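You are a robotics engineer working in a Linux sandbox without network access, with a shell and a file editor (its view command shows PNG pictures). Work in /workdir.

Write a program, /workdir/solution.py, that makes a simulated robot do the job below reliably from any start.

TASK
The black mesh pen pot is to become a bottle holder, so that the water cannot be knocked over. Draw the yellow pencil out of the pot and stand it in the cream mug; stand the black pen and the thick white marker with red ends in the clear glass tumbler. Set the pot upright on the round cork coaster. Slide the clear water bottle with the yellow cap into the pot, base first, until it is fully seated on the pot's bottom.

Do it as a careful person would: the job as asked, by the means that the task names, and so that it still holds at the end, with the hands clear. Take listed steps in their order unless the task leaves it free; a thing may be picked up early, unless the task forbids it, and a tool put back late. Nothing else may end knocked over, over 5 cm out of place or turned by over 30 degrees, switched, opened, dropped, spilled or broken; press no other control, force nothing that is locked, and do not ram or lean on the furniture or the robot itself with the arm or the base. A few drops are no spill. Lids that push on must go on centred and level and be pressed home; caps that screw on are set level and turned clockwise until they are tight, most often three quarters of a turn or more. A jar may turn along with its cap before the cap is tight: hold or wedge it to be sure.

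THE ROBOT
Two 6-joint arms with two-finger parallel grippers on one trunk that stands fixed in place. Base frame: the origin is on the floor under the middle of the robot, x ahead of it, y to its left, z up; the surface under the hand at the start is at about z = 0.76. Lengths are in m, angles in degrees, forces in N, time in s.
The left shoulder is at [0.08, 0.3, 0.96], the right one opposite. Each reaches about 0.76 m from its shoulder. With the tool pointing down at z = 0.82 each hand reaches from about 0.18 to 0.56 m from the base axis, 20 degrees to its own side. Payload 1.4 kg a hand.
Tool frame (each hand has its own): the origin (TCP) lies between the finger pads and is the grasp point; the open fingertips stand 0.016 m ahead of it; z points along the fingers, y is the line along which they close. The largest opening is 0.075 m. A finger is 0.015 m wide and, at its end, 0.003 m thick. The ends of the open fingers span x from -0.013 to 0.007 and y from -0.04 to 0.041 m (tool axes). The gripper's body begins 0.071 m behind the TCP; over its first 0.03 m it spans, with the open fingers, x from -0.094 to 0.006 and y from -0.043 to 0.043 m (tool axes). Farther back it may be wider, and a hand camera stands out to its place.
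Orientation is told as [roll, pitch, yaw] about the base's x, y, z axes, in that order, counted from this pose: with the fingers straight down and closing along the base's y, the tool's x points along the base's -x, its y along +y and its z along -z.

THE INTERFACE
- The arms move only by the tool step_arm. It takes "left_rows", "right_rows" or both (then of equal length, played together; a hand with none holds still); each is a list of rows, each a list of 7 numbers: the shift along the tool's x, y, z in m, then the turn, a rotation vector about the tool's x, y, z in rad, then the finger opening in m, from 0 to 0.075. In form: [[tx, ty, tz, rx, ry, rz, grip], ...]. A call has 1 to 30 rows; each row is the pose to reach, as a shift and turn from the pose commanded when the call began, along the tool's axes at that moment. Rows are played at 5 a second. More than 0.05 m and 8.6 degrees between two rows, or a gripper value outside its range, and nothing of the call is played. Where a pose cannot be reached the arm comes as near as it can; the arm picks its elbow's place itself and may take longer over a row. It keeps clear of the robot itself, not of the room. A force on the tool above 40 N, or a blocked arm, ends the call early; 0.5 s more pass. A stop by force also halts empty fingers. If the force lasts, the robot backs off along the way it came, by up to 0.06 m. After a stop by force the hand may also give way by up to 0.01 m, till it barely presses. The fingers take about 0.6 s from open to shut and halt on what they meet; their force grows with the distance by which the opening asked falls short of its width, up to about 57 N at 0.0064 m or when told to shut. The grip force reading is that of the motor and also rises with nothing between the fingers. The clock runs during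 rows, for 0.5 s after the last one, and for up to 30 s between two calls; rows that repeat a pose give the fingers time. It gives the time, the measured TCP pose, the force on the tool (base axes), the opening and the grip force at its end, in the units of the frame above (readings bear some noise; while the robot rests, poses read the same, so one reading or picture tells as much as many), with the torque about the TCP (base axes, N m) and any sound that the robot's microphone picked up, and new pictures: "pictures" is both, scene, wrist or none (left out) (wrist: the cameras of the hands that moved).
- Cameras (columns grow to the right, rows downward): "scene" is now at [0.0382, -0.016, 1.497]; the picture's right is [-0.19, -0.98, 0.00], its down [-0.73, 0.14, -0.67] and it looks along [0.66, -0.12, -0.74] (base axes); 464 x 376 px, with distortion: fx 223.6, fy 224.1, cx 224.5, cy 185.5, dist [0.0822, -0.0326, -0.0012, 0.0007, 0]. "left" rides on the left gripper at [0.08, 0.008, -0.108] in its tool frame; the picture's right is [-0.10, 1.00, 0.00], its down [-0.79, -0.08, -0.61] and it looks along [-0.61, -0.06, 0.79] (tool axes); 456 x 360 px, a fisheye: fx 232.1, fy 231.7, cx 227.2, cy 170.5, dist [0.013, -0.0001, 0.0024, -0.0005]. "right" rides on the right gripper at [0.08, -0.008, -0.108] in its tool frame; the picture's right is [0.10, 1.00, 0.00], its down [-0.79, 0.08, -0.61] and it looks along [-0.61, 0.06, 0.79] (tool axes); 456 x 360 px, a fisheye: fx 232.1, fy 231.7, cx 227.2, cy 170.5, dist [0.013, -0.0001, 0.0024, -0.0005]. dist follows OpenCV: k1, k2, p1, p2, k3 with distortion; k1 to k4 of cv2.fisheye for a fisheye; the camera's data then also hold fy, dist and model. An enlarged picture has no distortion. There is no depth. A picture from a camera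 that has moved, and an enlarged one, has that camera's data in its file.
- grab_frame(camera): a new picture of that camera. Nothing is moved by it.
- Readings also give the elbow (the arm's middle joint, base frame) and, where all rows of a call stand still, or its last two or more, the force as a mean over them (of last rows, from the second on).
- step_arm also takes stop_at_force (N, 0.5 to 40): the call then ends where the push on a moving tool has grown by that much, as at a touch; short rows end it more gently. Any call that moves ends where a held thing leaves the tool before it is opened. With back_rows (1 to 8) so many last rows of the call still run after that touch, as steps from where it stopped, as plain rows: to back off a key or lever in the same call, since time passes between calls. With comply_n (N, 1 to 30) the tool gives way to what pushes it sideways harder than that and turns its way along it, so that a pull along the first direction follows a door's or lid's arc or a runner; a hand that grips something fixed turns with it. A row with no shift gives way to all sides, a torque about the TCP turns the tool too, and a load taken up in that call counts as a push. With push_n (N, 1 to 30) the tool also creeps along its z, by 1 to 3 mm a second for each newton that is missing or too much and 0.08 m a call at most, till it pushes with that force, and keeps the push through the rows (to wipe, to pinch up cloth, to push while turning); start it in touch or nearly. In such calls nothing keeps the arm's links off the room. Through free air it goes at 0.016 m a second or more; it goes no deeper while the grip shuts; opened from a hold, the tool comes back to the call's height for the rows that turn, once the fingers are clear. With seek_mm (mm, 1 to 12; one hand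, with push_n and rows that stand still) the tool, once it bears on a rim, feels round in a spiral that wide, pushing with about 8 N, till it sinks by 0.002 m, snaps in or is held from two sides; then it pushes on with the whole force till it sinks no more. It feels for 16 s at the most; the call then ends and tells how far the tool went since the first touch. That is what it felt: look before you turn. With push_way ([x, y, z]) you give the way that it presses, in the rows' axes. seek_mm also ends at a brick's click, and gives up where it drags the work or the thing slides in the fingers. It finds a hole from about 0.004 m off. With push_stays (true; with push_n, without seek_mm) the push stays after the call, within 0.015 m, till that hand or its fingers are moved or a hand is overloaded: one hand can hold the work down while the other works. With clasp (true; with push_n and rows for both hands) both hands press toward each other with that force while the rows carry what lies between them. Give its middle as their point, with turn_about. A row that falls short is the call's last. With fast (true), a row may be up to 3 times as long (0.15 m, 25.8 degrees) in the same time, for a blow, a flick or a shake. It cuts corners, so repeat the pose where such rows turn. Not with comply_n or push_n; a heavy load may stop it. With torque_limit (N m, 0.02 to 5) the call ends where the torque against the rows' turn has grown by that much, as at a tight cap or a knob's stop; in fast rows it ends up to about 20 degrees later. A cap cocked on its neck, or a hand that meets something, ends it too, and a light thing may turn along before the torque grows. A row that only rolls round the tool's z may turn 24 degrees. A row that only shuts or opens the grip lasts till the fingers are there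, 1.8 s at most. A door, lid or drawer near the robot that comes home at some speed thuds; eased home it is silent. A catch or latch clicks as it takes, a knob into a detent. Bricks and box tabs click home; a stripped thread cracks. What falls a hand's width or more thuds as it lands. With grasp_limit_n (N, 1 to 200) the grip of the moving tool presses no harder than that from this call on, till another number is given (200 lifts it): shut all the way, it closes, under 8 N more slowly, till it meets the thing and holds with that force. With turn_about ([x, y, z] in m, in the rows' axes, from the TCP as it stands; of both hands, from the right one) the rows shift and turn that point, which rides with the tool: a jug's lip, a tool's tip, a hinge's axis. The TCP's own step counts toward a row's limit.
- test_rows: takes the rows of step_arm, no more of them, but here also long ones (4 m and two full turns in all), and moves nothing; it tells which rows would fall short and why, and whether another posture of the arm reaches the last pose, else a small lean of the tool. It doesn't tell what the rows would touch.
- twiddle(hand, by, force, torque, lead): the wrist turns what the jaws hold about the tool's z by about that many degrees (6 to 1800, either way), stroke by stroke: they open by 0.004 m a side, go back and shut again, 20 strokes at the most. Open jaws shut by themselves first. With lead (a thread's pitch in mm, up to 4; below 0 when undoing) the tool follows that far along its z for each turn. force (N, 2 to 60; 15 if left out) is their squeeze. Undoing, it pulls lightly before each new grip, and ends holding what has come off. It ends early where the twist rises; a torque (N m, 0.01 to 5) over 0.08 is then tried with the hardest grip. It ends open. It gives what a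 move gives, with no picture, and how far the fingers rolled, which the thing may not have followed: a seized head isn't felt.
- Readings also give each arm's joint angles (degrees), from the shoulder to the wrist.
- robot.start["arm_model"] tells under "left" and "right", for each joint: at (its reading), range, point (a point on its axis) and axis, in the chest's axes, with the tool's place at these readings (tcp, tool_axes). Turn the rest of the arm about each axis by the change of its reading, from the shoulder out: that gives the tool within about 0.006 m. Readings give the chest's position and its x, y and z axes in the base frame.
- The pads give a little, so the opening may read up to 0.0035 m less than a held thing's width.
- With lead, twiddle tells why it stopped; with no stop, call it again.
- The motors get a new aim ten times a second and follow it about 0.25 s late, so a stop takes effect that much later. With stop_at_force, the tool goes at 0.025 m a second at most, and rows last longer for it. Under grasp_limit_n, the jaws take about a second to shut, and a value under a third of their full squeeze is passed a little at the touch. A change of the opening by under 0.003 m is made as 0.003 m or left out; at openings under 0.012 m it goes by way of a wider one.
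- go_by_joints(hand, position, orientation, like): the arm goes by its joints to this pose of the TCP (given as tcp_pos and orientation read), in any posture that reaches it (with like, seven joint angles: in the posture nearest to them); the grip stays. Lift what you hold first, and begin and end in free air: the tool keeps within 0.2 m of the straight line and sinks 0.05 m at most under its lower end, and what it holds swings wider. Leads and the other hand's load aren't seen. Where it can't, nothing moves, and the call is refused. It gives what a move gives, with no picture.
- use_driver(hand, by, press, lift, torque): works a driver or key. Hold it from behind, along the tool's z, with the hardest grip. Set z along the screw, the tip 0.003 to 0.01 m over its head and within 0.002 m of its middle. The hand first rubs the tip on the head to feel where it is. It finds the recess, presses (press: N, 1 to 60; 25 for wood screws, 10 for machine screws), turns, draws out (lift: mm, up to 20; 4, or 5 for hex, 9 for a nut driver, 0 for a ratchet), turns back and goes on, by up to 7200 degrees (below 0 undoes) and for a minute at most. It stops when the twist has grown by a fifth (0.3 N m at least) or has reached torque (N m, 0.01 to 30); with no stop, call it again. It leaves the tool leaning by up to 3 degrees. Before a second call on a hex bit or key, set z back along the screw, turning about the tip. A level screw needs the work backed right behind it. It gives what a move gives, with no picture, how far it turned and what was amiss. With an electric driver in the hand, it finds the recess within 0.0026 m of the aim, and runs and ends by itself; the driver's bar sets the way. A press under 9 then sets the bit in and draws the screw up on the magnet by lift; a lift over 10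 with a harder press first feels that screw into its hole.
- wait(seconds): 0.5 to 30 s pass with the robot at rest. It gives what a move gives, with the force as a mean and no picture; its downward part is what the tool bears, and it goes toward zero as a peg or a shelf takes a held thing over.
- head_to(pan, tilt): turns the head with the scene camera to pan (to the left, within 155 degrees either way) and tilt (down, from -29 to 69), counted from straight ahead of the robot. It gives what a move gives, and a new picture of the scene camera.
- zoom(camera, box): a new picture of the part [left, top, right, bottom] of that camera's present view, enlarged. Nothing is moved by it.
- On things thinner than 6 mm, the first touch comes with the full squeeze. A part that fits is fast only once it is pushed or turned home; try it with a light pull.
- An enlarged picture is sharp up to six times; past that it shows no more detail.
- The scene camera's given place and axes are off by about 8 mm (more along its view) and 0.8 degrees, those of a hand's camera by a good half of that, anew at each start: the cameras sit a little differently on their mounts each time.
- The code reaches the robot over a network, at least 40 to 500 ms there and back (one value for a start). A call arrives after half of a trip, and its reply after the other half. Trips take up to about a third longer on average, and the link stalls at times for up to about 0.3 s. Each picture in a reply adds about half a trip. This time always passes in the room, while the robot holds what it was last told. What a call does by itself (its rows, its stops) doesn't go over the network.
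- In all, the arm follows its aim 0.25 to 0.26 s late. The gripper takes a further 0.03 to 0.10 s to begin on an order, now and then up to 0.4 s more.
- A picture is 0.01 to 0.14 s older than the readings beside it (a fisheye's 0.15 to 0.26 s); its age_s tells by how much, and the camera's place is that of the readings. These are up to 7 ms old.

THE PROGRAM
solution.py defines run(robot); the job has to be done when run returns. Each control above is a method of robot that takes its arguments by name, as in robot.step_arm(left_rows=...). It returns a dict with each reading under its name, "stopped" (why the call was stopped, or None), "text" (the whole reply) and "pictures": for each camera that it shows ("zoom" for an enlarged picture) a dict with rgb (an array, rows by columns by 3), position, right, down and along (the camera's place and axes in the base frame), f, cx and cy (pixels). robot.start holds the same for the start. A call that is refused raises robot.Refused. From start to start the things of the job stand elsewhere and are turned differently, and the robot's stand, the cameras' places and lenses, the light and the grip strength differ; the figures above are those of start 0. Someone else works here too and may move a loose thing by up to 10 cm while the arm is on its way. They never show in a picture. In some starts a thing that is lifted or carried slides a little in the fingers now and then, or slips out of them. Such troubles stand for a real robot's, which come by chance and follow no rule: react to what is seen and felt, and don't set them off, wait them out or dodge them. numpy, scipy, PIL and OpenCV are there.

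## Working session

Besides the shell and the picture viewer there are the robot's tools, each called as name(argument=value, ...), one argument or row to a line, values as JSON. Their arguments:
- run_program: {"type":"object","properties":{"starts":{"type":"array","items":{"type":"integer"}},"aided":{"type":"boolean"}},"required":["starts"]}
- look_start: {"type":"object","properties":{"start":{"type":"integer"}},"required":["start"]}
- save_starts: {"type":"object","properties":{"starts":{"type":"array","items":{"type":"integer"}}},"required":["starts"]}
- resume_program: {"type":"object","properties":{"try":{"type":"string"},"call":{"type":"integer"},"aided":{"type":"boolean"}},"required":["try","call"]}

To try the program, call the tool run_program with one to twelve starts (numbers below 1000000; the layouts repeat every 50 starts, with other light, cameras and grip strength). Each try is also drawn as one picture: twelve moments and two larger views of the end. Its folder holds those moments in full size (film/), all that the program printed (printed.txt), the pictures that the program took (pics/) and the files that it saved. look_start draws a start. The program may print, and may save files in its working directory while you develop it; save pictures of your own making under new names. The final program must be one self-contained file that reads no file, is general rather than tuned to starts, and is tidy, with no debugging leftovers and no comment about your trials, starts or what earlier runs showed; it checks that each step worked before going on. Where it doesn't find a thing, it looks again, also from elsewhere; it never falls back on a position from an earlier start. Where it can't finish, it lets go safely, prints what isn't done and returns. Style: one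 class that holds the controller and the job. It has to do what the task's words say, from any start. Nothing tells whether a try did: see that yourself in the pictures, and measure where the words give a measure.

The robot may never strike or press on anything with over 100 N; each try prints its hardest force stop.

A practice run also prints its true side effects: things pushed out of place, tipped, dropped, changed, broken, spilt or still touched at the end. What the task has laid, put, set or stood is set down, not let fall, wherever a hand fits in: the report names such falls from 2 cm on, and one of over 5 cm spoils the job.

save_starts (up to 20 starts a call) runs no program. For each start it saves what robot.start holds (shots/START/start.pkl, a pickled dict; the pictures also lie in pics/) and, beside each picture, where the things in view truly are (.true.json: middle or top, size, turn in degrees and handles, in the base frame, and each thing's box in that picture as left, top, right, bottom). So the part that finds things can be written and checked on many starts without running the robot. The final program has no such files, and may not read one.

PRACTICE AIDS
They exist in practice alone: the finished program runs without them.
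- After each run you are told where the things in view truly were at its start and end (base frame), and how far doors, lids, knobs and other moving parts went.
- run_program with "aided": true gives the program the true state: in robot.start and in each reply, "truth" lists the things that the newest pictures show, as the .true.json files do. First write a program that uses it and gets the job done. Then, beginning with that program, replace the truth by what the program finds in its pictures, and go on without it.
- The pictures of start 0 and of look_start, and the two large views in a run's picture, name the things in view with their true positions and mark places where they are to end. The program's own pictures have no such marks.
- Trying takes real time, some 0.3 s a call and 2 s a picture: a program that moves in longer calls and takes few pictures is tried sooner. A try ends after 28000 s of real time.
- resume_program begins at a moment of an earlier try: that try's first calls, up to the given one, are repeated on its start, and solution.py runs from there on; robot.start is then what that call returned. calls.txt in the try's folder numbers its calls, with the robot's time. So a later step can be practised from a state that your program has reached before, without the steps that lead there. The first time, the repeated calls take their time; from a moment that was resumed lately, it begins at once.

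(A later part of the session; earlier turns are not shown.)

```bash
cd /workdir; cat src/b_cam.py src/c_find.py
```

```text
# ---------------------------------------------------------------- cameras

def make_view(picture):
    axes = np.transpose([picture['right'], picture['down'], picture['along']])
    return Record(rgb=picture['rgb'], model=picture.get('model'), dist=picture.get('dist'),
                  pose=pose(picture['position'], Rotation.from_matrix(axes).as_matrix()),
                  focal=np.array([picture['f'], picture.get('fy', picture['f'])]),
                  centre=np.array([picture['cx'], picture['cy']]), hidden=None, tones=None)


def fisheye_gain(view, angle):
    return np.polyval([*view.dist[::-1], 1], angle * angle)


def through_lens(view, points):
    """Pixels of points given in the camera's own axes (fisheye or enlarged picture)."""
    flat, depth = points[..., :2], points[..., 2:]
    if view.model == 'fisheye':
        radius = np.maximum(np.hypot(flat[..., :1], flat[..., 1:]), 1e-9)
        angle = np.arctan2(radius, depth)
        return flat * (angle * fisheye_gain(view, angle) / radius) * view.focal + view.centre
    return flat / np.maximum(depth, 1e-6) * view.focal + view.centre


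def sight_lines(view, pixels):
    """Directions of pixels in the camera's own axes."""
    flat = (pixels - view.centre) / view.focal
    if view.model == 'fisheye':
        radius = np.maximum(norm(flat), 1e-9)[..., None]
        angle = radius / fisheye_gain(view, radius / fisheye_gain(view, radius))
        return np.concatenate([flat * np.sin(angle) / radius, np.cos(angle)], -1)
    return unit(np.concatenate([flat, np.ones_like(flat[..., :1])], -1))


def project(view, points, camera=None):
    camera = view.pose if camera is None else camera
    return through_lens(view, (points - pos(camera)) @ axes_of(camera))


def on_table(camera, lines):
    """Where sight lines, in the camera's own axes, meet the table."""
    lines = lines @ axes_of(camera).T
    return pos(camera) + lines * (TABLE - pos(camera)[2]) / np.minimum(lines[..., 2:], -1e-6)


def pixel_grid(view, fineness=1):
    height, width = view.rgb.shape[:2]
    return (np.stack(np.meshgrid(np.arange(width * fineness), np.arange(height * fineness)), -1)
            - (fineness - 1) / 2) / fineness


def sample(image, pixels, outside=np.nan):
    """The image's values at any array of pixel positions."""
    flat = pixels.reshape(-1, 2).astype(np.float32)
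    padded = np.pad(flat, ((0, -len(flat) % 512), (0, 0))).reshape(-1, 512, 2)
    values = cv2.remap(image, padded, None, cv2.INTER_LINEAR, borderValue=(outside,) * 4)
    return values.reshape(-1, *image.shape[2:])[:len(flat)].reshape(pixels.shape[:-1] + image.shape[2:])


def blur(image, sigma):
    return cv2.GaussianBlur(image, (0, 0), sigma)


def shrink(mask, size):
    return cv2.erode(mask.astype(np.uint8), np.ones((size, size), np.uint8)) > 0


def log_colour(rgb):
    return np.log(rgb.astype(np.float32) + 6)


def mosaic(views, focal=760.0):
    """One picture out of several enlarged ones of the same camera."""
    low = np.min([-v.centre / v.focal for v in views], 0)
    high = np.max([(v.rgb.shape[1::-1] - v.centre - 1) / v.focal for v in views], 0)
    size = tuple(int(n) for n in (high - low) * focal)
    total, weight = np.zeros((*size[::-1], 3), np.float32), np.zeros(size[::-1], np.float32)
    for v in views:
        scale = focal / v.focal
        warp = np.c_[np.diag(scale), -low * focal - scale * v.centre]
        inset = [np.minimum(np.arange(n), np.arange(n)[::-1]) for n in v.rgb.shape[:2]]
        share = cv2.warpAffine(np.minimum(np.minimum.outer(*inset), 16).astype(np.float32) ** 2, warp, size)
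        total += share[..., None] * cv2.warpAffine(v.rgb.astype(np.float32), warp, size, flags=cv2.INTER_CUBIC,
                                                   borderMode=cv2.BORDER_REPLICATE)
        weight += share
    rgb = np.clip(total / np.maximum(weight, 1e-6)[..., None], 0, 255).astype(np.uint8)
    return Record(**{**vars(views[0]), 'rgb': rgb, 'focal': np.full(2, focal), 'centre': -low * focal,
                     'hidden': weight <= 0})


def fit_mount(views, nominal):
    """The hand camera's place in the tool frame, from the outline of the open fingers."""
    def dense(corners, count):
        return np.concatenate([np.linspace(a, b, count, endpoint=False) for a, b in zip(corners, corners[1:])])
    side = np.vstack([dense(FINGER_BACK, 8), dense(FINGER_SLANT, 10), dense(FINGER_TIP, 4)]) + [0, OPEN / 2, 0]
    outline = np.vstack([side, side * [1, -1, 1]])
    edges = 0
    for v in views:
        smooth = blur(v.rgb.astype(np.float32), 0.8)
        slope = cv2.Sobel(smooth, cv2.CV_32F, 1, 0) ** 2 + cv2.Sobel(smooth, cv2.CV_32F, 0, 1) ** 2
        edges = edges + np.log(np.sqrt(slope.sum(2)) + 8) / len(views)
    spread = np.array([0.003] * 3 + [0.006] * 3)

    def score(steps, image):
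        pixels = through_lens(views[0], carry(np.linalg.inv(nudged(nominal, steps)), outline))
        return sample(image, pixels, 0).mean(1) - 0.003 * ((steps / spread) ** 2).sum(1)
    noise = np.random.default_rng(0).standard_normal((3000, 6)) * spread
    soft = blur(edges, 2.0)
    rough, _ = best_of(lambda steps: score(steps, soft), 1.5 * noise, 6)
    step, _ = best_of(lambda steps: score(steps, edges), rough + 0.3 * noise, 16)
    return nudged(nominal, step)


# ---------------------------------------------------------------- finding a camera's place by the wood's grain

def wood_mask(rgb, likely):
    """The pixels with the colour that prevails among the brownish ones of a likely part."""
    tone = log_colour(blur(rgb, 1.0))
    warm, yellow, light = tone[..., 0] - tone[..., 1], tone[..., 1] - tone[..., 2], tone[..., 1]
    likely = likely & (warm + yellow > 0.2)
    if likely.sum() < 50:
        return np.zeros(light.shape, bool)
    usual = np.median(warm[likely])
    mask = ((np.abs(warm - usual) < 0.6 * usual) & (light > np.median(light[likely]) - 0.9) & (rgb.max(2) < 253)
            & (np.abs(yellow - np.median(yellow[likely]) - 0.8 * (warm - usual)) < 0.14))
    return shrink(cv2.morphologyEx(mask.astype(np.uint8), cv2.MORPH_CLOSE, np.ones((2, 2), np.uint8)), 3)


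def grain(light, mask, fine, coarse):
    """The fine pattern within a mask, at even contrast."""
    mask = mask.astype(np.float32)

    def mean(image, sigma):
        return blur(image * mask, sigma) / (blur(mask, sigma) + 1e-3)
    detail = (mean(light, fine) - mean(light, coarse)) * mask
    return detail / np.sqrt(mean(detail * detail, 8) + 1e-4)


def make_desk(view):
    """The table top as the scene camera sees it."""
    x, y, _ = np.moveaxis(on_table(view.pose, sight_lines(view, pixel_grid(view))), -1, 0)
    wood = wood_mask(view.rgb, (x > 0.45) & (x < 0.8) & (np.abs(y) < 0.4)) & (x > 0.3) & (x < 1.25)
    return Record(view=view, image=np.dstack([log_colour(view.rgb).mean(2), wood]).astype(np.float32), lines={})


def render_desk(desk, view):
    """The table top as this view should show it, and where that is known."""
    key = (*view.focal, *view.centre)
    if key not in desk.lines:
        desk.lines[key] = sight_lines(view, pixel_grid(view, 3)).astype(np.float32)
    scene, axes = desk.view, axes_of(view.pose)
    lens = np.vstack([np.c_[np.diag(scene.focal), scene.centre], UP])
    plane = np.outer(pos(view.pose) - pos(scene.pose), axes[2]) + (TABLE - pos(view.pose)[2]) * axes
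    mapped = cv2.transform(desk.lines[key], np.vstack([lens @ axes_of(scene.pose).T @ plane, axes[2]]))
    valid = (mapped[..., 3:] < -0.12) & (mapped[..., 2:3] < 0)
    pixels = np.where(valid, mapped[..., :2] / np.minimum(mapped[..., 2:3], -1e-9), -9).astype(np.float32)
    image = cv2.resize(cv2.remap(desk.image, pixels, None, cv2.INTER_LINEAR), view.rgb.shape[1::-1],
                       interpolation=cv2.INTER_AREA)
    return image[..., 0], image[..., 1] > 0.95


def slopes(function, size):
    """A function's value at zero and its derivatives there."""
    value = function(np.zeros(size))
    return value, np.stack([(function(step) - value) / 1e-5 for step in 1e-5 * np.eye(size)], -1)


def match_patches(desk, view, light, wood, reach):
    """Shifts the view's pose so that patches of grain match; gives how many agree."""
    expected, known = render_desk(desk, view)
    model, half = grain(expected, known, 1.0, 6), 14
    seen = np.pad(grain(light, wood, 1.0, 6), reach)
    spots, fits = [], []
    for y, x in grid(*(np.arange(half, n - half, 12) for n in model.shape)):
        patch = np.s_[y - half:y + half + 1, x - half:x + half + 1]
        if known[patch].mean() > 0.6 and wood[patch].mean() > 0.2:
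            window = seen[y - half:y + half + 1 + 2 * reach, x - half:x + half + 1 + 2 * reach]
            fits.append(cv2.matchTemplate(window, model[patch], cv2.TM_CCORR) / (model[patch] ** 2).sum())
            spots.append((x, y))
    if len(spots) < 8:
        return 0
    fits, count = np.maximum(fits, 0.01), len(spots)
    points = on_table(view.pose, sight_lines(view, np.array(spots, float)))
    _, effect = slopes(lambda step: project(view, points, nudged(view.pose, step)), 6)
    shifts = np.transpose(np.unravel_index(fits.reshape(count, -1).argmax(1), fits.shape[1:]))[:, ::-1] - reach
    odds, prior = fits.max((1, 2)).astype(float) ** 4, np.diag([0.01] * 3 + [0.06] * 3) ** 2
    triples = np.random.default_rng(0).choice(count, (1500, 3), p=odds / odds.sum())
    rows = effect[triples].reshape(-1, 6, 6)
    steps = np.linalg.solve(rows.transpose(0, 2, 1) @ rows + np.linalg.inv(prior),
                            rows.transpose(0, 2, 1) @ shifts[triples].reshape(-1, 6, 1))[..., 0]
    ends = np.rint(np.einsum('nij,hj->hni', effect, steps)).astype(int)
    index = np.clip(ends, -reach, reach) + reach
    support = fits[np.arange(count), index[..., 1], index[..., 0]] ** 2 * (np.abs(ends) <= reach).all(-1)
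    step = steps[support.sum(1).argmax()]
    for tolerance in (4, 3, 2):
        agree = norm(effect @ step - shifts) < tolerance
        rows = effect[agree].reshape(-1, 6)
        step = np.linalg.solve(rows.T @ rows + np.linalg.inv(prior), rows.T @ shifts[agree].ravel())
    view.pose = nudged(view.pose, step)
    return agree.sum()


def match_cells(desk, view, light, wood, size=16):
    """Points of the table, the pixels that show them and the weights of these, cell by cell."""
    expected, known = render_desk(desk, view)
    model, seen = grain(expected, known & wood, 1.1, 4), grain(light, known & wood, 0.9, 4)
    mask = shrink(known & wood, 3)
    rows, columns = np.array(mask.shape) // size

    def sums(image):
        cells = (image * mask)[:rows * size, :columns * size].reshape(rows, size, columns, size)
        return cells.sum((1, 3)).ravel()
    area = sums(1.0)
    good = (area > 80) & (sums(model * seen) > 0.6 * np.sqrt(sums(model ** 2) * sums(seen ** 2)))
    slope = np.gradient((model + seen) / 2)[::-1]
    stiffness = np.array([[sums(a * b)[good] for b in slope] for a in slope]).transpose(2, 0, 1) + 0.5 * np.eye(2)
    pull = np.transpose([sums(a * (model - seen))[good] for a in slope])
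    middles = np.transpose([sums(a)[good] / area[good] for a in np.moveaxis(pixel_grid(view), -1, 0)])
    variance = 12 * np.maximum(sums((model - seen) ** 2)[good] / area[good], 0.15)
    spread = np.linalg.inv(stiffness) * variance[:, None, None] + 0.01 * np.eye(2)
    return (on_table(view.pose, sight_lines(view, middles)),
            middles + np.linalg.solve(stiffness, pull[..., None])[..., 0],
            np.linalg.cholesky(np.linalg.inv(spread)).transpose(0, 2, 1))


def fit_pixels(predict, pixels, weights, spread):
    """The robust least-squares step that makes predicted pixels fit, and its new covariance."""
    step = np.zeros(len(spread))
    for _ in range(4):
        value, effect = slopes(lambda more: predict(step + more), len(step))
        error, effect = (weights @ (pixels - value)[..., None])[..., 0], weights @ effect
        trust = 1 / (1 + (error ** 2).sum(1) / max(6, 3 * np.median((error ** 2).sum(1))))
        information = np.einsum('n,nij,nik->jk', trust, effect, effect)
        after = np.linalg.solve(np.eye(len(step)) + spread @ information, spread)
        step = after @ (np.einsum('n,nij,ni->j', trust, effect, error) + information @ step)
    return step, (after + after.T) / 2


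def register(desk, view, reach):
    """Corrects the view's pose. Gives the scene camera's sight lines with their pixels here, or None."""
    light, wood = log_colour(view.rgb).mean(2), wood_mask(view.rgb, render_desk(desk, view)[1])
    if view.hidden is not None:
        wood &= ~view.hidden
    for span in sorted({reach, 8}, reverse=True):
        if match_patches(desk, view, light, wood, span) < 6:
            return None
    for _ in range(3):
        points, pixels, weights = match_cells(desk, view, light, wood)
        if len(points) < 10:
            return None
        step, _ = fit_pixels(lambda s: project(view, points, nudged(view.pose, s)), pixels, weights,
                             np.diag([0.01] * 3 + [0.06] * 3) ** 2)
        view.pose = nudged(view.pose, step)
    return (points - pos(desk.view.pose)) @ axes_of(desk.view.pose), pixels, weights


# ---------------------------------------------------------------- finding things

def tones(view):
    """How strongly each pixel shows each of TONES; NaN where the robot hides the view."""
    if view.tones is None:
        def channels(sigma):
            tone = log_colour(blur(view.rgb.astype(np.float32), sigma))
            return tone.mean(2), tone[..., 0] - tone[..., 1], tone[..., 1] - tone[..., 2]
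        light, warm, yellow = channels(0.5)
        soft_light, soft_warm, soft_yellow = channels(1.2)
        view.tones = dict(dark=-light / 0.45, light=light / 0.3, cool=-warm / 0.15, pale=(light - 2 * warm) / 0.6,
                          cork=(soft_yellow - soft_warm + 0.25 * soft_light) / 0.2,
                          yellow=(yellow - np.abs(warm - 0.1) + 0.3 * light) / 0.6,
                          red=(warm - 0.5 * np.abs(yellow)) / 0.45,
                          white=(light - np.abs(warm) - np.abs(yellow)) / 0.6,
                          pink=(warm - yellow + 0.6 * light) / 0.4,
                          black=-(light + np.abs(warm) + np.abs(yellow)) / 0.6)
        if view.hidden is not None:
            for image in view.tones.values():
                image[view.hidden] = np.nan
    return view.tones


def probes(tone, heights, angles, inside, outside, also=None, rise=0, weight=1.0):
    """Spots on a round thing that show more of a tone than one or two spots beside them.

    In mm and degrees, in a frame at the thing's foot with z along its axis and x towards the camera.
    """
    height, angle = grid(np.atleast_1d(heights), np.atleast_1d(angles)).T
    spots = [radius * heading(angle) + (height + lift)[:, None] * UP
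             for radius, lift in ((inside, 0), (outside, rise), (outside if also is None else also, rise))]
    return Record(tone=tone, spots=np.stack(spots, 1).astype(np.float32) / 1000, weight=weight / len(height))


def evidence(looks, view, feet, axes):
    """For each guess of a thing's foot and axis: how well the view bears it out, and how much of it is in view."""
    if len(feet) > 4000:
        parts = [evidence(looks, view, feet[i:i + 4000], axes[i:i + 4000]) for i in range(0, len(feet), 4000)]
        return np.concatenate(parts, 1)
    side = unit(np.cross(axes, pos(view.pose) - feet))
    frames = pose(feet, np.stack([np.cross(side, axes), side, axes], -1))
    in_camera = (np.linalg.inv(view.pose) @ frames).astype(np.float32)
    result = np.zeros((2, len(feet)))
    for look in looks:
        pixels = through_lens(view, carry(in_camera, look.spots.reshape(-1, 3)))
        value = sample(tones(view)[look.tone], pixels).reshape(len(feet), -1, 3)
        contrast = np.maximum(np.tanh(value[..., 0] - np.maximum(value[..., 1], value[..., 2])), -0.4)
        result += look.weight * np.array([np.nansum(contrast, 1), np.isfinite(contrast).sum(1)])
    return result / sum(look.weight * len(look.spots) for look in looks)


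def support(name, views, frames):
    """Evidence and share in view, summed over views."""
    return sum(evidence(KINDS[name].looks, view, pos(frames), axes_of(frames)[..., 2]) for view in views)


def best_fit(name, views, place, guesses, rounds=8):
    """The best borne-out frame of a thing. place turns guesses into frames and a penalty for each."""
    def score(some):
        frames, penalty = place(some)
        return support(name, views, frames)[0] - penalty
    frames = place(best_of(score, guesses, rounds, 60 * guesses.shape[1])[0][None])[0]
    return frames[0], quality(name, views, frames[0])


def quality(name, views, frame):
    """How well a thing is seen at a place, as a multiple of what makes it sure. A pen takes two views."""
    each = sorted(found / max(seen, 0.6) for found, seen in (support(name, [view], frame[None])[:, 0] for view in views))
    return np.mean(each[-2 if name in PENS else -1:]) / KINDS[name].sure


def hide_robot(view, parts, distance):
    """Marks the pixels that parts of the robot cover, as far as these are nearer than distance."""
    mask = np.zeros(view.rgb.shape[:2], np.uint8) if view.hidden is None else view.hidden.astype(np.uint8)
    for part in parts:
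        local = (part[:, :3] - pos(view.pose)) @ axes_of(view.pose)
        near = (norm(local) < distance) & (local[:, 2] > part[:, 3] + 0.005) & (norm(local) > 0.05)
        if near.any():
            outline = local[near, None] + (part[near, 3, None, None] + 0.001) * heading(np.arange(0, 360, 30))
            pixels = np.clip(through_lens(view, outline), -9000, 9000).reshape(-1, 2).astype(np.int32)
            cv2.fillConvexPoly(mask, cv2.convexHull(pixels), 1)
    view.hidden = mask > 0


ROUND, NEAR, FAR, FLANKS = range(0, 360, 15), range(-75, 76, 15), range(105, 256, 15), (90, 270)

# What is known of each thing, in mm. tubes: its walls (from, to, radius, half the thickness); looks: see
# probes; sure: the evidence that counts as found; floor and bore: its inside; width: the opening on it.
KINDS = {
    'stand': Record(
        tubes=[(0, 15, 0, 65), (0, 300, 45, 12), (235, 305, 0, 70)], sure=0.45,
        looks=[probes('black', 10, ROUND, 60, 68), probes('black', 10, ROUND, 40, 75)]),
    'coaster': Record(
        tubes=[(0, 6, 0, 50)], sure=0.5, floor=6,
        looks=[probes('cork', 5, ROUND, 47.5, 52.5, weight=2), probes('cork', 5, ROUND, 44, 58)]),
    'mug': Record(
        tubes=[(0, 95, 37, 2), (15, 85, 58, 20)], sure=0.45, floor=10, bore=34,
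        looks=[probes('pale', 94.5, FAR, 37, 40), probes('light', 94.5, NEAR, 36.5, 33),
               probes('pale', range(15, 91, 15), FLANKS, 37, 41), probes('pale', 2, NEAR, 35, 41, weight=0.5)]),
    'pot': Record(
        tubes=[(0, 98, 38, 2)], sure=0.38, floor=3, bore=36, width=3, weight=1.0,
        looks=[probes('dark', 96, range(75, 286, 10), 38, 43, 33, weight=2), probes('dark', 2, NEAR, 38, 42),
               probes('dark', 2, NEAR, 25, 48), probes('dark', range(10, 86, 15), FLANKS, 36, 42)]),
    'bottle': Record(
        tubes=[(0, 135, 0, 32), (135, 165, 0, 27), (165, 216, 0, 18)], sure=0.45, width=64, weight=4.0,
        looks=[probes('yellow', range(197, 213, 5), FLANKS, 14, 18), probes('yellow', 215, FAR, 14, 18, weight=0.7),
               probes('yellow', 198, NEAR, 16, 16, rise=-7, weight=0.5),
               probes('cool', range(62, 103, 10), FLANKS, 30, 34.5),
               probes('pale', range(62, 103, 10), FLANKS, 30, 34.5, weight=0.5),
               probes('cool', (10, 22, 34, 46, 120), FLANKS, 27, 35, weight=0.5)]),
    'tumbler': Record(
        tubes=[(0, 92, 38, 2)], sure=0.13, floor=15, bore=35,
        looks=[probes('dark', 91, range(0, 360, 10), 38.5, 41, 36)]),
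    'pencil': Record(
        tubes=[(0, 172, 0, 4)], sure=0.25, width=8, weight=0.0,
        looks=[probes('yellow', range(30, 150, 9), FLANKS, 2, 6, -6, weight=4),
               probes('yellow', 145, 0, 2, 2, rise=8, weight=0.5), probes('pink', 167, FLANKS, 1.5, 6, weight=0.4),
               probes('pink', 169, 0, 0, 0, rise=9, weight=0.4)]),
    'marker': Record(
        tubes=[(0, 135, 0, 9.5)], sure=0.4, width=18, weight=0.0,
        looks=[probes('white', range(55, 124, 8), FLANKS, 6, 11, weight=2.5),
               probes('red', (10, 22, 34), FLANKS, 6.5, 12, -12), probes('red', 132, FLANKS, 6, 11, -11, weight=0.7),
               probes('red', 135, 180, 6, 11, weight=0.5), probes('red', 132, 0, 8, 8, rise=-9, weight=0.5),
               probes('red', 39, 0, 9, 9, rise=12, weight=0.3)]),
    'pen': Record(
        tubes=[(0, 142, 0, 5.5)], sure=0.35, width=10, weight=0.0,
        looks=[probes('black', range(25, 95, 12), FLANKS, 2.5, 7.5, -7.5, weight=1.5),
               probes('black', range(98, 132, 6), FLANKS, 2.5, 7.5, -7.5, weight=3),
               probes('black', 129, 0, 0, 0, rise=16, weight=0.5)]),
}
STANDING = ('stand', 'coaster', 'mug', 'pot', 'bottle', 'tumbler')
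PENS = ('pencil', 'marker', 'pen')
HOLDERS = ('pot', 'mug', 'tumbler')
# The job's steps in their order: what is to go where.
STEPS = [{'pencil': 'mug'}, {'pen': 'tumbler', 'marker': 'tumbler'}, {'pot': 'coaster'}, {'bottle': 'pot'}]


def length_of(name):
    return KINDS[name].tubes[-1][1] / 1000


def radius_of(name):
    return sum(KINDS[name].tubes[0][2:]) / 1000


def grips_for(name):
    """Ways to hold a thing: the tool's pose in the thing's frame, and how little each is liked."""
    if name == 'pot':
        side, dip = grid((-1, 1), (25, 35, 45, 55, 65)).T
        slope, depth = np.radians(dip), np.interp(dip, (25, 50), (0.015, 0.022))
        corner = np.c_[(depth / np.tan(slope) - 0.012 * np.sin(slope)) / 2, 0.037 * side, length_of(name) - depth]
        return pose(corner - aim(0, dip) @ [0.007, 0, 0.016], aim(0, dip)), ((dip - 50) / 20) ** 2
    if name == 'bottle':
        dip = np.array([8, 14, 20, 25])
        return pose([0.003, 0, 0.116], aim(0, dip)), ((dip - 22) / 4) ** 2
    dip, short = grid((12, 22, 32, 42, 52, 62), (0.003, 0.007)).T
    height = length_of(name) - {'pencil': 0.028, 'pen': 0.021, 'marker': 0.016}[name]
    return pose(height * UP - np.outer(short, heading(0)), aim(0, dip)), ((dip - 40) / 20) ** 2 + 200 * short
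```

```bash
cd /workdir; cat src/d_job.py
```

```text
class BottleHolderJob:
    """Controls the robot and does the job."""

    def __init__(self, robot):
        self.robot = robot
        self.arms = {}
        for index, hand in enumerate(SIDES):
            self.arms[hand] = Record(
                chain=make_chain(robot.start['arm_model'][hand], robot.start['chest position']),
                faults=6 + len(FAULT_SPREAD) * index + np.arange(len(FAULT_SPREAD)),
                opening=OPEN, lead=np.zeros(6), held=None, in_hand=None, learnt_at=None)
        self.take_readings(robot.start)
        for arm in self.arms.values():
            arm.command = arm.reading
        # The scene camera's error and both arms' faults, as a Kalman filter knows them.
        self.belief = np.zeros(6 + 2 * len(FAULT_SPREAD))
        self.doubt = np.diag(np.r_[SCENE_SPREAD, FAULT_SPREAD, FAULT_SPREAD] ** 2)
        self.desk = self.scene = None
        self.things = {}    # name: frame, for what has been seen and is not in a hand

    # ------------------------------------------------------------ moving

    def take_readings(self, reply):
        for hand, arm in self.arms.items():
            spin = Rotation.from_euler('xyz', reply[f'{hand}_orientation'], degrees=True).as_matrix()
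            arm.reading = pose(reply[f'{hand}_tcp_pos'], spin @ aim(0, 90))
            arm.joints = np.radians(reply[f'{hand}_joint angles'])[JOINTS]
            arm.gap = reply[f'{hand}_finger_gap']

    def fault_effects(self, hand, joints):
        arm = self.arms[hand]
        return fault_effects(arm.chain, joints, KINDS[arm.held].weight if arm.held else 0.0)

    def tool(self, hand):
        """Where the tool truly is."""
        arm = self.arms[hand]
        return nudged(arm.reading, self.belief[arm.faults] @ self.fault_effects(hand, arm.joints))

    def solve(self, hand, tools):
        """For true tool poses: the readings that go with them, the joint angles, and which are in reach."""
        arm = self.arms[hand]
        joints, _ = inverse(arm.chain, tools)
        readings = nudged(tools, -self.belief[arm.faults] @ self.fault_effects(hand, joints))
        joints, miss = inverse(arm.chain, readings, joints)
        corners = forward(arm.chain, joints)[1][:, 1:4]
        slack = norm(np.diff(corners, axis=1)).sum(1) - norm(corners[:, 2] - corners[:, 0])
        return readings, joints, (miss < 5e-4) & (slack > 0.006)

    def play(self, hand, commands, **options):
        """Sends poses as rows. A call that is stopped is a setback."""
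        arm = self.arms[hand]
        for first in range(0, len(commands), 30):
            part = commands[first:first + 30]
            steps = np.linalg.inv(arm.command) @ part
            rows = np.c_[pos(steps), turn_of(axes_of(steps)), np.full(len(part), arm.opening)]
            reply = self.robot.step_arm(**{f'{hand}_rows': rows.tolist()}, **options)
            self.take_readings(reply)
            arm.command = nudged(arm.reading, arm.lead) if reply['stopped'] else part[-1]
            if reply['stopped']:
                raise RuntimeError(f"the {hand} arm was stopped: {reply['stopped']}")

    def follow(self, hand, waypoints, pace=0.03):
        """Goes through true tool poses on straight lines, at most pace m a row."""
        arm = self.arms[hand]
        commands = [arm.command]
        for goal in nudged(self.solve(hand, np.array(waypoints))[0], arm.lead):
            commands += [*glide(commands[-1], goal, pace, min(6, 250 * pace)), goal]
        self.play(hand, np.array(commands[1:]))

    def settle(self, hand, goal, tolerance=0.0012):
        """Leads the command on until the soft joints have brought the tool to its goal."""
        arm = self.arms[hand]
        for _ in range(4):
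            error = step_between(self.tool(hand), goal)
            if norm(error[:3]) < tolerance and norm(error[3:]) < 6 * tolerance:
                return
            wanted = self.solve(hand, goal[None])[0][0]
            arm.lead = np.clip(step_between(wanted, arm.command) + 0.8 * error, *np.outer((-1, 1), [0.03] * 3 + [0.1] * 3))
            self.follow(hand, [goal], 0.01)

    def set_fingers(self, hand, opening, force=30):
        arm = self.arms[hand]
        arm.opening = opening
        self.play(hand, np.array([arm.command] * 3), grasp_limit_n=force)

    # ------------------------------------------------------------ planning

    def parts(self, hand):
        arm = self.arms[hand]
        return arm_parts(arm.chain, arm.joints, self.tool(hand), arm.gap)

    def gaps(self, hand, tools, opening, load=None, apart=()):
        """For tool poses: the gap to the table or the other hand, and to each thing; -1 where out of reach.

        load: spheres of a held thing in the tool frame, which may touch the table and the things in apart.
        """
        flat = tools.reshape(-1, 4, 4)
        _, joints, reachable = self.solve(hand, flat)
        gaps = np.full((len(flat), len(self.things) + 1), -1.0)
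        if reachable.any():
            flat = flat[reachable]
            bare = loaded = np.concatenate(arm_parts(self.arms[hand].chain, joints[reachable], flat, opening), 1)
            if load is not None:
                held = np.concatenate([carry(flat, load[:, :3]), np.tile(load[:, 3:], (len(flat), 1, 1))], -1)
                loaded = np.concatenate([bare, held], 1)
            lowest = bare if apart else loaded
            partner = carry(self.tool(OTHER[hand]), PARTNER_MIDDLES)
            room = np.minimum(lowest[..., 2] - TABLE, norm(lowest[..., None, :3] - partner).min(-1) - 0.1)
            gaps[reachable] = np.transpose(
                [(room - lowest[..., 3]).min(1)]
                + [thing_gap(KINDS[name], frame, bare if name in apart else loaded)
                   for name, frame in self.things.items()])
        return gaps.reshape(*tools.shape[:-2], -1)

    def crowding(self, gaps, room=0.012):
        """The cost of coming near things along a way (the last axis but one); pens yield to a nudge."""
        least = gaps.min(-2)
        allowed = np.array([0.002] + [-0.004 if name in PENS else -0.0005 for name in self.things])
        return ((np.maximum(room - least, 0) / 0.004) ** 2).sum(-1) + np.where((least < allowed).any(-1), 1e3, 0) \
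            + np.where(least.min(-1) < -0.5, 1e5, 0)

    def load_of(self, name, in_hand):
        spheres = thing_spheres(KINDS[name])
        return np.c_[carry(in_hand, spheres[:, :3]), spheres[:, 3]]

    def travel(self, hand, goal):
        """Goes to a pose by the cheapest of some ways over and around the things."""
        arm, start = self.arms[hand], self.tool(hand)
        load = self.load_of(arm.held, arm.in_hand) if arm.held else None

        def raised(tool, level, back):
            inward = unit((arm.chain.points[0] - pos(tool)) * [1, 1, 0])
            return shifted(tool, max(level - pos(tool)[2], 0) * UP + back * inward)
        ways = [[goal]]
        middle = nudged(start, step_between(start, goal) / 2)
        for level, back in grid((0, 0.95, 0.99, 1.03, 1.07, 1.11), (0, 0.05, 0.11)):
            ways += [[raised(start, level, back), raised(goal, level, back), goal],
                     [raised(start, level, back), goal], [raised(goal, level, back), goal],
                     [raised(middle, level, back), goal], [raised(middle, level, -back), goal]]
        tracks = [np.concatenate([glide(a, b, 0.015, 6) for a, b in zip([start] + way, way)]) for way in ways]
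        gaps = np.split(self.gaps(hand, np.concatenate(tracks), max(arm.gap, arm.opening), load),
                        np.cumsum([len(track) for track in tracks])[:-1])
        costs = [self.crowding(gap[1:] if len(gap) > 1 else gap, 0.02) + self.crowding(gap[:, None], 0.03).clip(0, 60).sum() / 20
                 + 0.3 * len(gap) for gap in gaps]
        if min(costs) > 1e3:
            raise RuntimeError(f'no free way for the {hand} arm')
        arm.lead = arm.lead / 2
        self.follow(hand, ways[int(np.argmin(costs))], 0.02 if arm.held else 0.03)

    def ways_round(self, hand, frames, grips):
        """Tool poses for each grip, turned round the axis of each frame, with their indices and awkwardness."""
        which, grip, spin = grid(range(len(frames)), range(len(grips)), range(0, 360, 8)).T
        tools = frames[which] @ pose(np.zeros(3), turn(np.outer(np.radians(spin), UP))) @ grips[grip]
        outward = unit((pos(tools) - self.arms[hand].chain.points[0]) * [1, 1, 0])
        sideways = np.degrees(np.arcsin((axes_of(tools)[..., 2] * np.cross(UP, outward)).sum(-1)))
        keep = (np.abs(sideways) < 55) & ((axes_of(tools)[..., 2] * outward).sum(-1) > -0.1)
        return tools[keep], which[keep], grip[keep], (sideways[keep] / 25) ** 2

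    def stand_off(self, name, tools):
        """The poses from which a thing is approached, and to which the hand withdraws."""
        back, up = (0.07, 0.015) if name == 'bottle' else (0.035, 0.035)
        return shifted(tools, up * UP - back * axes_of(tools)[..., 2])

    def approach_gaps(self, hand, name, tools, opening):
        step = pos(self.stand_off(name, tools)) - pos(tools)
        return self.gaps(hand, np.stack([shifted(tools, share * step) for share in (0, 0.15, 0.4, 1)], 1), opening)

    def opening_for(self, name):
        return min(OPEN, KINDS[name].width / 1000 + (0.022 if name in ('pot', 'pencil') else 0.013))

    def depth_in(self, holder):
        """How far a thing has to rise to be well clear of what it stands in."""
        return 0.025 if holder not in HOLDERS else length_of(holder) - KINDS[holder].floor / 1000 + 0.018

    def seats(self, name, holder):
        """The frames in which a thing may be left in or on a holder, and how little each is liked."""
        floor = pos(self.things[holder]) + KINDS[holder].floor / 1000 * UP
        if name not in PENS:
            return upright(floor)[None], np.zeros(1)
        lean, way = grid((9, 20), range(0, 360, 45)).T
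        depth, slope = length_of(holder) - KINDS[holder].floor / 1000, np.tan(np.radians(lean))
        out = KINDS[holder].bore / 1000 - radius_of(name) - 0.005 - depth * slope
        return (upright(floor + out[:, None] * heading(way) + 0.003 * UP, unit(slope[:, None] * heading(way) + UP)),
                (lean - 9) / 4)

    def placings(self, hand, name, holder, grips):
        """Tool poses that set a thing down, the grip that each goes with, and their costs."""
        seats, dislike = self.seats(name, holder)
        tools, seat, grip, cost = self.ways_round(hand, seats, grips)
        cost += dislike[seat]
        fine = self.solve(hand, shifted(tools, self.depth_in(holder) * UP))[2]
        tools, grip, cost = tools[fine], grip[fine], cost[fine]
        for index in set(grip):
            mine = np.flatnonzero(grip == index)
            way = np.stack([shifted(tools[mine], share * self.depth_in(holder) * UP) for share in (0, 0.5, 1)], 1)
            gaps = np.concatenate([self.gaps(hand, way, KINDS[name].width / 1000, self.load_of(name, np.linalg.inv(grips[index])), (holder, 'coaster')),
                                   self.approach_gaps(hand, name, tools[mine], self.opening_for(name))], 1)
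            cost[mine] += self.crowding(gaps, 0.02)
        return tools, grip, cost

    def plan_pick(self, name, holder, hands):
        """The best hand and grip to take a thing, such that it can also be set down."""
        best = Record(cost=np.inf)
        grips, dislike = grips_for(name)
        for hand in hands:
            frame = self.things.pop(name)
            _, grip, cost = self.placings(hand, name, holder, grips)
            self.things[name] = frame
            later = np.array([cost[grip == index].min(initial=1e5) for index in range(len(grips))])
            plan = self.plan_grasp(hand, name, grips, dislike + later)
            best = plan if plan.cost < best.cost else best
        return best

    def plan_grasp(self, hand, name, grips, extra):
        tools, _, grip, cost = self.ways_round(hand, self.things[name][None], grips)
        lifted = shifted(tools, self.depth_in(self.holder_of(name)) * UP)
        cost += extra[grip] + np.where(self.solve(hand, lifted)[2], 0, 1e5)
        cost += self.crowding(self.approach_gaps(hand, name, tools, self.opening_for(name)))
        best = cost.argmin()
        return Record(name=name, hand=hand, tool=tools[best], cost=cost[best], grips=grips, extra=extra, grip=grip[best])

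    # ------------------------------------------------------------ looking

    def post(self, hand, point):
        """The pose, out of the way, from which a hand watches a point."""
        place = np.array([0.31, 0.34 * SIDES[hand], 1.09])
        sight = unit(point - place + [0.09, -0.06 * SIDES[hand], 0])
        return pose(place, aim(np.clip(azimuth_of(sight), -55, 55), np.clip(tilt_of(sight) - 70, 32, 60)))

    def learn(self, hand, view, reach):
        """Finds a hand camera's true place by the table's grain, and from that the arm's faults."""
        arm = self.arms[hand]
        effects, reading = self.fault_effects(hand, arm.joints), arm.reading
        view.pose = self.tool(hand) @ arm.mount
        match = register(self.desk, view, reach)
        if match is None:
            return False
        local = arm.faults[:6]
        fade = np.ones(len(self.belief))
        fade[local] = 0 if arm.learnt_at is None else np.exp(-norm(arm.joints - arm.learnt_at) / 0.6)
        belief, doubt = self.belief * fade, self.doubt * np.outer(fade, fade)
        doubt[local, local] += (1 - 0.95 * fade[local] ** 2) * FAULT_SPREAD[:6] ** 2

        def predict(step):
            state = belief + step
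            camera = nudged(reading, state[arm.faults] @ effects) @ arm.mount
            return project(view, on_table(nudged(self.scene.pose, state[:6]), match[0]), camera)
        step, doubt = fit_pixels(predict, match[1], match[2], doubt)
        if step[local] @ (step[local] / FAULT_SPREAD[:6] ** 2) > 60:
            return False
        self.belief, self.doubt, arm.learnt_at = belief + step, doubt, arm.joints
        self.desk.view.pose = nudged(self.scene.pose, self.belief[:6])
        return True

    def scene_mosaic(self):
        (f, _), (cx, cy), (height, width) = self.scene.focal, self.scene.centre, self.scene.rgb.shape[:2]
        half = 0.28 * f * np.array([1, height / width])
        middles = grid((cx - 0.5 * f, cx, cx + 0.5 * f), (cy - 0.24 * f, cy + 0.18 * f))
        return mosaic([self.enlarged('scene', middle, half) for middle in middles])

    def enlarged(self, camera, middle, half):
        box = [int(n) for n in (*(middle - half), *(middle + half))]
        return make_view(self.robot.zoom(camera=camera, box=box)['pictures']['zoom'])

    def calibrate(self):
        """Shows both hand cameras the table from some poses, and works out where cameras and tools truly are."""
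        shots = {hand: [] for hand in SIDES}
        for hand, side in SIDES.items():
            self.follow(hand, [pose([min(pos(self.arms[hand].reading)[0], 0.44), 0.3 * side, 1.02], aim(0, 75))])
        for x, y, z, azimuth, dip in CALIBRATION_POSES:
            for hand, side in SIDES.items():
                self.follow(hand, [pose([x, y * side, z], aim(azimuth * side, dip))], 0.035)
                view = make_view(self.robot.grab_frame(camera=hand)['pictures'][hand])
                shots[hand].append((view, self.arms[hand].reading, self.arms[hand].joints))
        reply = self.robot.head_to(pan=0, tilt=52)
        self.scene = make_view(reply['pictures']['scene'])
        self.desk = make_desk(self.scene_mosaic())
        for hand, arm in self.arms.items():
            arm.nominal = np.linalg.inv(shots[hand][0][1]) @ shots[hand][0][0].pose
            views = [make_view(self.robot.start['pictures'][hand])] + [shot[0] for shot in shots[hand]]
            arm.mount = fit_mount(views, arm.nominal)
        for index in np.roll(range(len(CALIBRATION_POSES)), 1):
            for hand, arm in self.arms.items():
                view, arm.reading, arm.joints = shots[hand][index]
                self.learn(hand, view, 36 if arm.learnt_at is None else 16)
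        self.take_readings(reply)
        self.doubt[:6], self.doubt[:, :6] = 0, 0
        if any(arm.learnt_at is None for arm in self.arms.values()):
            raise RuntimeError("a hand's camera could not be matched to the table")

    def close_up(self, camera, point, radius):
        """An enlarged view of the room round a point, or None if the camera does not face it."""
        if camera == 'scene':
            whole, given, true = self.desk.view, self.scene.pose, self.desk.view.pose
            whole = Record(**{**vars(self.scene), 'pose': true})
        else:
            arm = self.arms[camera]
            whole = make_view(self.robot.grab_frame(camera=camera)['pictures'][camera])
            given = whole.pose
            if norm(arm.joints - arm.learnt_at) > 0.01:
                self.learn(camera, whole, 8)
            true = whole.pose = self.tool(camera) @ arm.mount
        size, distance = np.array(whole.rgb.shape[1::-1]), norm(point - pos(true))
        half = np.clip(whole.focal[0] * np.arctan(radius / distance), size[0] / 12, size[1] / 2.6)
        middle = project(whole, point)
        if np.any(np.abs(middle - size / 2) > size / 2 + half / 2):
            return None
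        view = self.enlarged(camera, np.clip(middle, half, size - half - 1), half)
        view.pose = true @ np.linalg.inv(given) @ view.pose
        hide_robot(view, self.parts('left') + self.parts('right'), distance + 0.02)
        return view

    def look(self, point, radius=0.13):
        views = [self.close_up(camera, point, radius) for camera in (*SIDES, 'scene')]
        return [view for view in views if view is not None]

    def holder_of(self, name):
        """What a thing stands in or on, if anything."""
        frame = self.things.get(name)
        if frame is None or tilt_of(axes_of(frame)[:, 2]) > 60:
            return None
        for holder in HOLDERS if name in PENS else {'pot': ['coaster'], 'bottle': ['pot']}.get(name, []):
            if holder in self.things and norm((pos(frame) - pos(self.things[holder]))[:2]) < radius_of(holder):
                return holder
        return None

    def find_standing(self, name, views, spots):
        """The best place for an upright thing among spots on the table, or on what it is to stand on."""
        base = {'pot': 'coaster', 'bottle': 'pot'}.get(name)
        rivals = [other for other in STANDING[:STANDING.index(name)] if other in self.things and other != 'coaster']

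        def place(spots):
            feet, penalty = np.c_[spots, np.full(len(spots), TABLE)], np.zeros(len(spots))
            if base in self.things:
                on_base = norm(spots - pos(self.things[base])[:2]) < radius_of(base)
                feet[on_base, 2] = pos(self.things[base])[2] + KINDS[base].floor / 1000
            for other in rivals:
                if other != base and name != 'coaster':
                    penalty += 9 * (norm(spots - pos(self.things[other])[:2]) < radius_of(name) + radius_of(other) - 0.015)
            return pose(feet), penalty
        return best_fit(name, views, place, spots, 4)

    def find_inside(self, name, holder, views):
        """The best place for a pen that stands in a holder."""
        floor = pos(self.things[holder]) + KINDS[holder].floor / 1000 * UP
        depth, room = length_of(holder) - KINDS[holder].floor / 1000, KINDS[holder].bore / 1000 - radius_of(name)
        others = [self.things[other] for other in PENS[:PENS.index(name)] if other in self.things]

        def place(guesses):
            foot, rim = guesses[:, :3], np.c_[guesses[:, 3:], np.full(len(guesses), depth)]
            penalty = (100 * np.maximum(norm(foot[:, :2]) - room - 0.004, 0) + 0.02 * (foot[:, 2] / 0.003) ** 2
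                       + 100 * np.maximum(norm(rim[:, :2]) - room - 0.003, 0))
            return upright(floor + foot, unit(rim - foot)), penalty
        guesses = np.random.default_rng(0).uniform(-1, 1, (20000, 5)) * [room, room, 0.002, room, room] * 1.05
        return best_fit(name, views, place, guesses[place(guesses)[1] < 0.05], 10)

    def find_held(self, hand, views):
        """Measures how a thing sits in the fingers, where it may have slid or swung."""
        arm, tool = self.arms[hand], self.tool(hand)
        spread = np.array([0.007, 0.0015, 0.007, 0.025, 0.1, 0.025])

        def place(steps):
            return (tool @ pose(steps[:, :3], turn(steps[:, 3:])) @ arm.in_hand,
                    0.01 * ((steps / spread) ** 2).sum(1))
        noise = np.random.default_rng(0).standard_normal((9000, 6)) * spread
        frame, seen = best_fit(arm.held, views, place, noise * np.repeat([0.3, 1, 2], 3000)[:, None], 14)
        if seen >= 1:
            arm.in_hand = np.linalg.inv(tool) @ frame
        return seen

    def take_stock(self):
        """With both hands out of the way, finds all things afresh."""
        middle = np.array([0.55, 0.05, 0.85])
        for hand in SIDES:
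            self.travel(hand, self.post(hand, middle))
        scene = self.scene_mosaic()
        scene.pose = self.desk.view.pose
        hide_robot(scene, self.parts('left') + self.parts('right'), 1.0)
        self.things = {}
        spots = grid(np.arange(0.28, 0.92, 0.0025), np.arange(-0.5, 0.55, 0.0025))
        for name in STANDING:
            frame, seen = self.find_standing(name, [scene], spots)
            if seen >= 1:
                self.things[name] = frame
        holders = [holder for holder in HOLDERS if holder in self.things]
        middle = np.mean([pos(self.things[holder]) for holder in holders] or [middle], 0) + 0.09 * UP
        views = [scene] + [view for view in (self.close_up(hand, middle, 0.24) for hand in SIDES) if view]
        for name in PENS:
            frame, seen = max((self.find_inside(name, holder, views) for holder in holders), key=lambda fit: fit[1])
            if seen >= 1:
                self.things[name] = frame

    def check_round(self, point, needed):
        """Looks closely round a point and updates the things there. Gives the views."""
        views = self.look(point)
        inside = {name: self.holder_of(name) for name in PENS if name in self.things}
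        near = grid(*[np.arange(-0.125, 0.126, 0.0025)] * 2)
        for name in STANDING:
            if name in self.things and name != 'stand' and (name in needed or norm((pos(self.things[name]) - point)[:2]) < 0.16):
                frame, seen = self.find_standing(name, views, pos(self.things[name])[:2] + near)
                if seen >= 1:
                    self.things[name] = frame
                elif name in needed:
                    raise RuntimeError(f'the {name} is not where it was')
        for name, holder in inside.items():
            if holder in needed:
                frame, seen = self.find_inside(name, holder, views)
                if seen >= 1:
                    self.things[name] = frame
                elif name in needed:
                    raise RuntimeError(f'the {name} is not where it was')
        return views

    # ------------------------------------------------------------ the job

    def pick(self, plan):
        name, hand = plan.name, plan.hand
        arm, source = self.arms[hand], self.holder_of(plan.name)
        self.travel(OTHER[hand], self.post(OTHER[hand], pos(self.things[name])))
        self.set_fingers(hand, self.opening_for(name))
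        for _ in range(4):
            start = self.stand_off(name, plan.tool)
            self.travel(hand, start)
            self.settle(hand, start, 0.003)
            self.check_round(pos(self.things[name]) + 0.1 * UP, (name, source))
            plan = self.plan_grasp(hand, name, plan.grips, plan.extra + 2.0 * (np.arange(len(plan.grips)) != plan.grip))
            if plan.cost > 1e3:
                raise RuntimeError(f'no room to take the {name}')
            change = step_between(start, self.stand_off(name, plan.tool))
            if norm(change[:3]) < 0.015 and norm(change[3:]) < 0.3:
                break
        else:
            raise RuntimeError(f'the {name} does not stay in place')
        start = self.stand_off(name, plan.tool)
        halfway = nudged(start, 0.4 * step_between(start, plan.tool))
        self.follow(hand, [start, halfway], 0.008)
        self.settle(hand, halfway)
        self.follow(hand, [plan.tool], 0.006)
        self.settle(hand, plan.tool, 0.002)
        self.set_fingers(hand, 0.0, 40 if name == 'bottle' else 25)
        frame = self.things.pop(name)
        arm.in_hand = np.linalg.inv(self.tool(hand)) @ frame
        if name != 'pot':
            arm.in_hand[1, 3] -= (arm.in_hand @ [0, 0, pos(plan.grips[plan.grip])[2], 1])[1]
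        arm.held = name
        self.follow(hand, [shifted(plan.tool, self.depth_in(source) * UP)], 0.01)
        self.check_grip(hand)

    def check_grip(self, hand):
        arm = self.arms[hand]
        if not -0.005 < arm.gap - KINDS[arm.held].width / 1000 < 0.006:
            name, arm.held = arm.held, None
            raise RuntimeError(f'the {name} is not in the fingers')

    def plan_place(self, hand, holder):
        arm = self.arms[hand]
        tools, _, cost = self.placings(hand, arm.held, holder, np.linalg.inv(arm.in_hand)[None])
        if len(cost):
            change = step_between(self.tool(hand), shifted(tools, self.depth_in(holder) * UP))
            cost += 3 * norm(change[:, 3:]) + 30 * norm(change[:, :3])
        if cost.min(initial=1e5) > 1e3:
            raise RuntimeError(f'no room to bring the {arm.held} to the {holder}')
        return tools[cost.argmin()]

    def place(self, hand, holder):
        arm, name, rise = self.arms[hand], self.arms[hand].held, self.depth_in(holder) * UP
        self.travel(OTHER[hand], self.post(OTHER[hand], pos(self.things[holder])))
        goal = self.plan_place(hand, holder)
        for _ in range(5):
            above = shifted(goal, rise)
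            self.travel(hand, above)
            self.settle(hand, above, 0.003)
            self.check_grip(hand)
            views = self.check_round(pos(self.things[holder]) + (0.1 if name == 'pot' else 0.17) * UP, (holder,))
            self.find_held(hand, views)
            goal = self.plan_place(hand, holder)
            change = step_between(above, shifted(goal, rise))
            if norm(change[:3]) < 0.012 and norm(change[3:]) < 0.2:
                break
        else:
            raise RuntimeError(f'the {name} could not be lined up with the {holder}')
        entry = shifted(goal, rise - 0.01 * UP)
        self.follow(hand, [shifted(goal, rise), entry], 0.006)
        self.settle(hand, entry)
        self.follow(hand, [shifted(goal, 0.01 * UP)], 0.007)
        self.settle(hand, shifted(goal, 0.01 * UP), 0.002)
        self.follow(hand, [shifted(goal, -0.001 * UP)], 0.003)
        self.set_fingers(hand, self.opening_for(name))
        self.things[name], arm.held = self.tool(hand) @ arm.in_hand, None
        self.follow(hand, [self.stand_off(name, goal)], 0.008)

    def is_done(self, name, holder):
        if self.holder_of(name) != holder:
            return False
        return name in PENS or norm((pos(self.things[name]) - pos(self.things[holder]))[:2]) < 0.012

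    def undone(self):
        steps = [{name: holder for name, holder in step.items() if not self.is_done(name, holder)} for step in STEPS]
        return [step for step in steps if step]

    def do(self, step):
        missing = [name for name in (*step, *step.values()) if name not in self.things]
        if missing:
            raise RuntimeError(f'the {missing[0]} was not found')
        plans = [self.plan_pick(name, holder, SIDES) for name, holder in step.items()]
        plan = min(plans, key=lambda plan: plan.cost)
        if plan.cost > 1e3:
            raise RuntimeError(f'no way to move the {plan.name}')
        self.pick(plan)
        self.place(plan.hand, step[plan.name])

    def run(self):
        self.calibrate()
        for _ in range(8):
            self.take_stock()
            if not self.undone():
                print('The job is done.')
                return
            self.do(self.undone()[0])


def run(robot):
    BottleHolderJob(robot).run()
```

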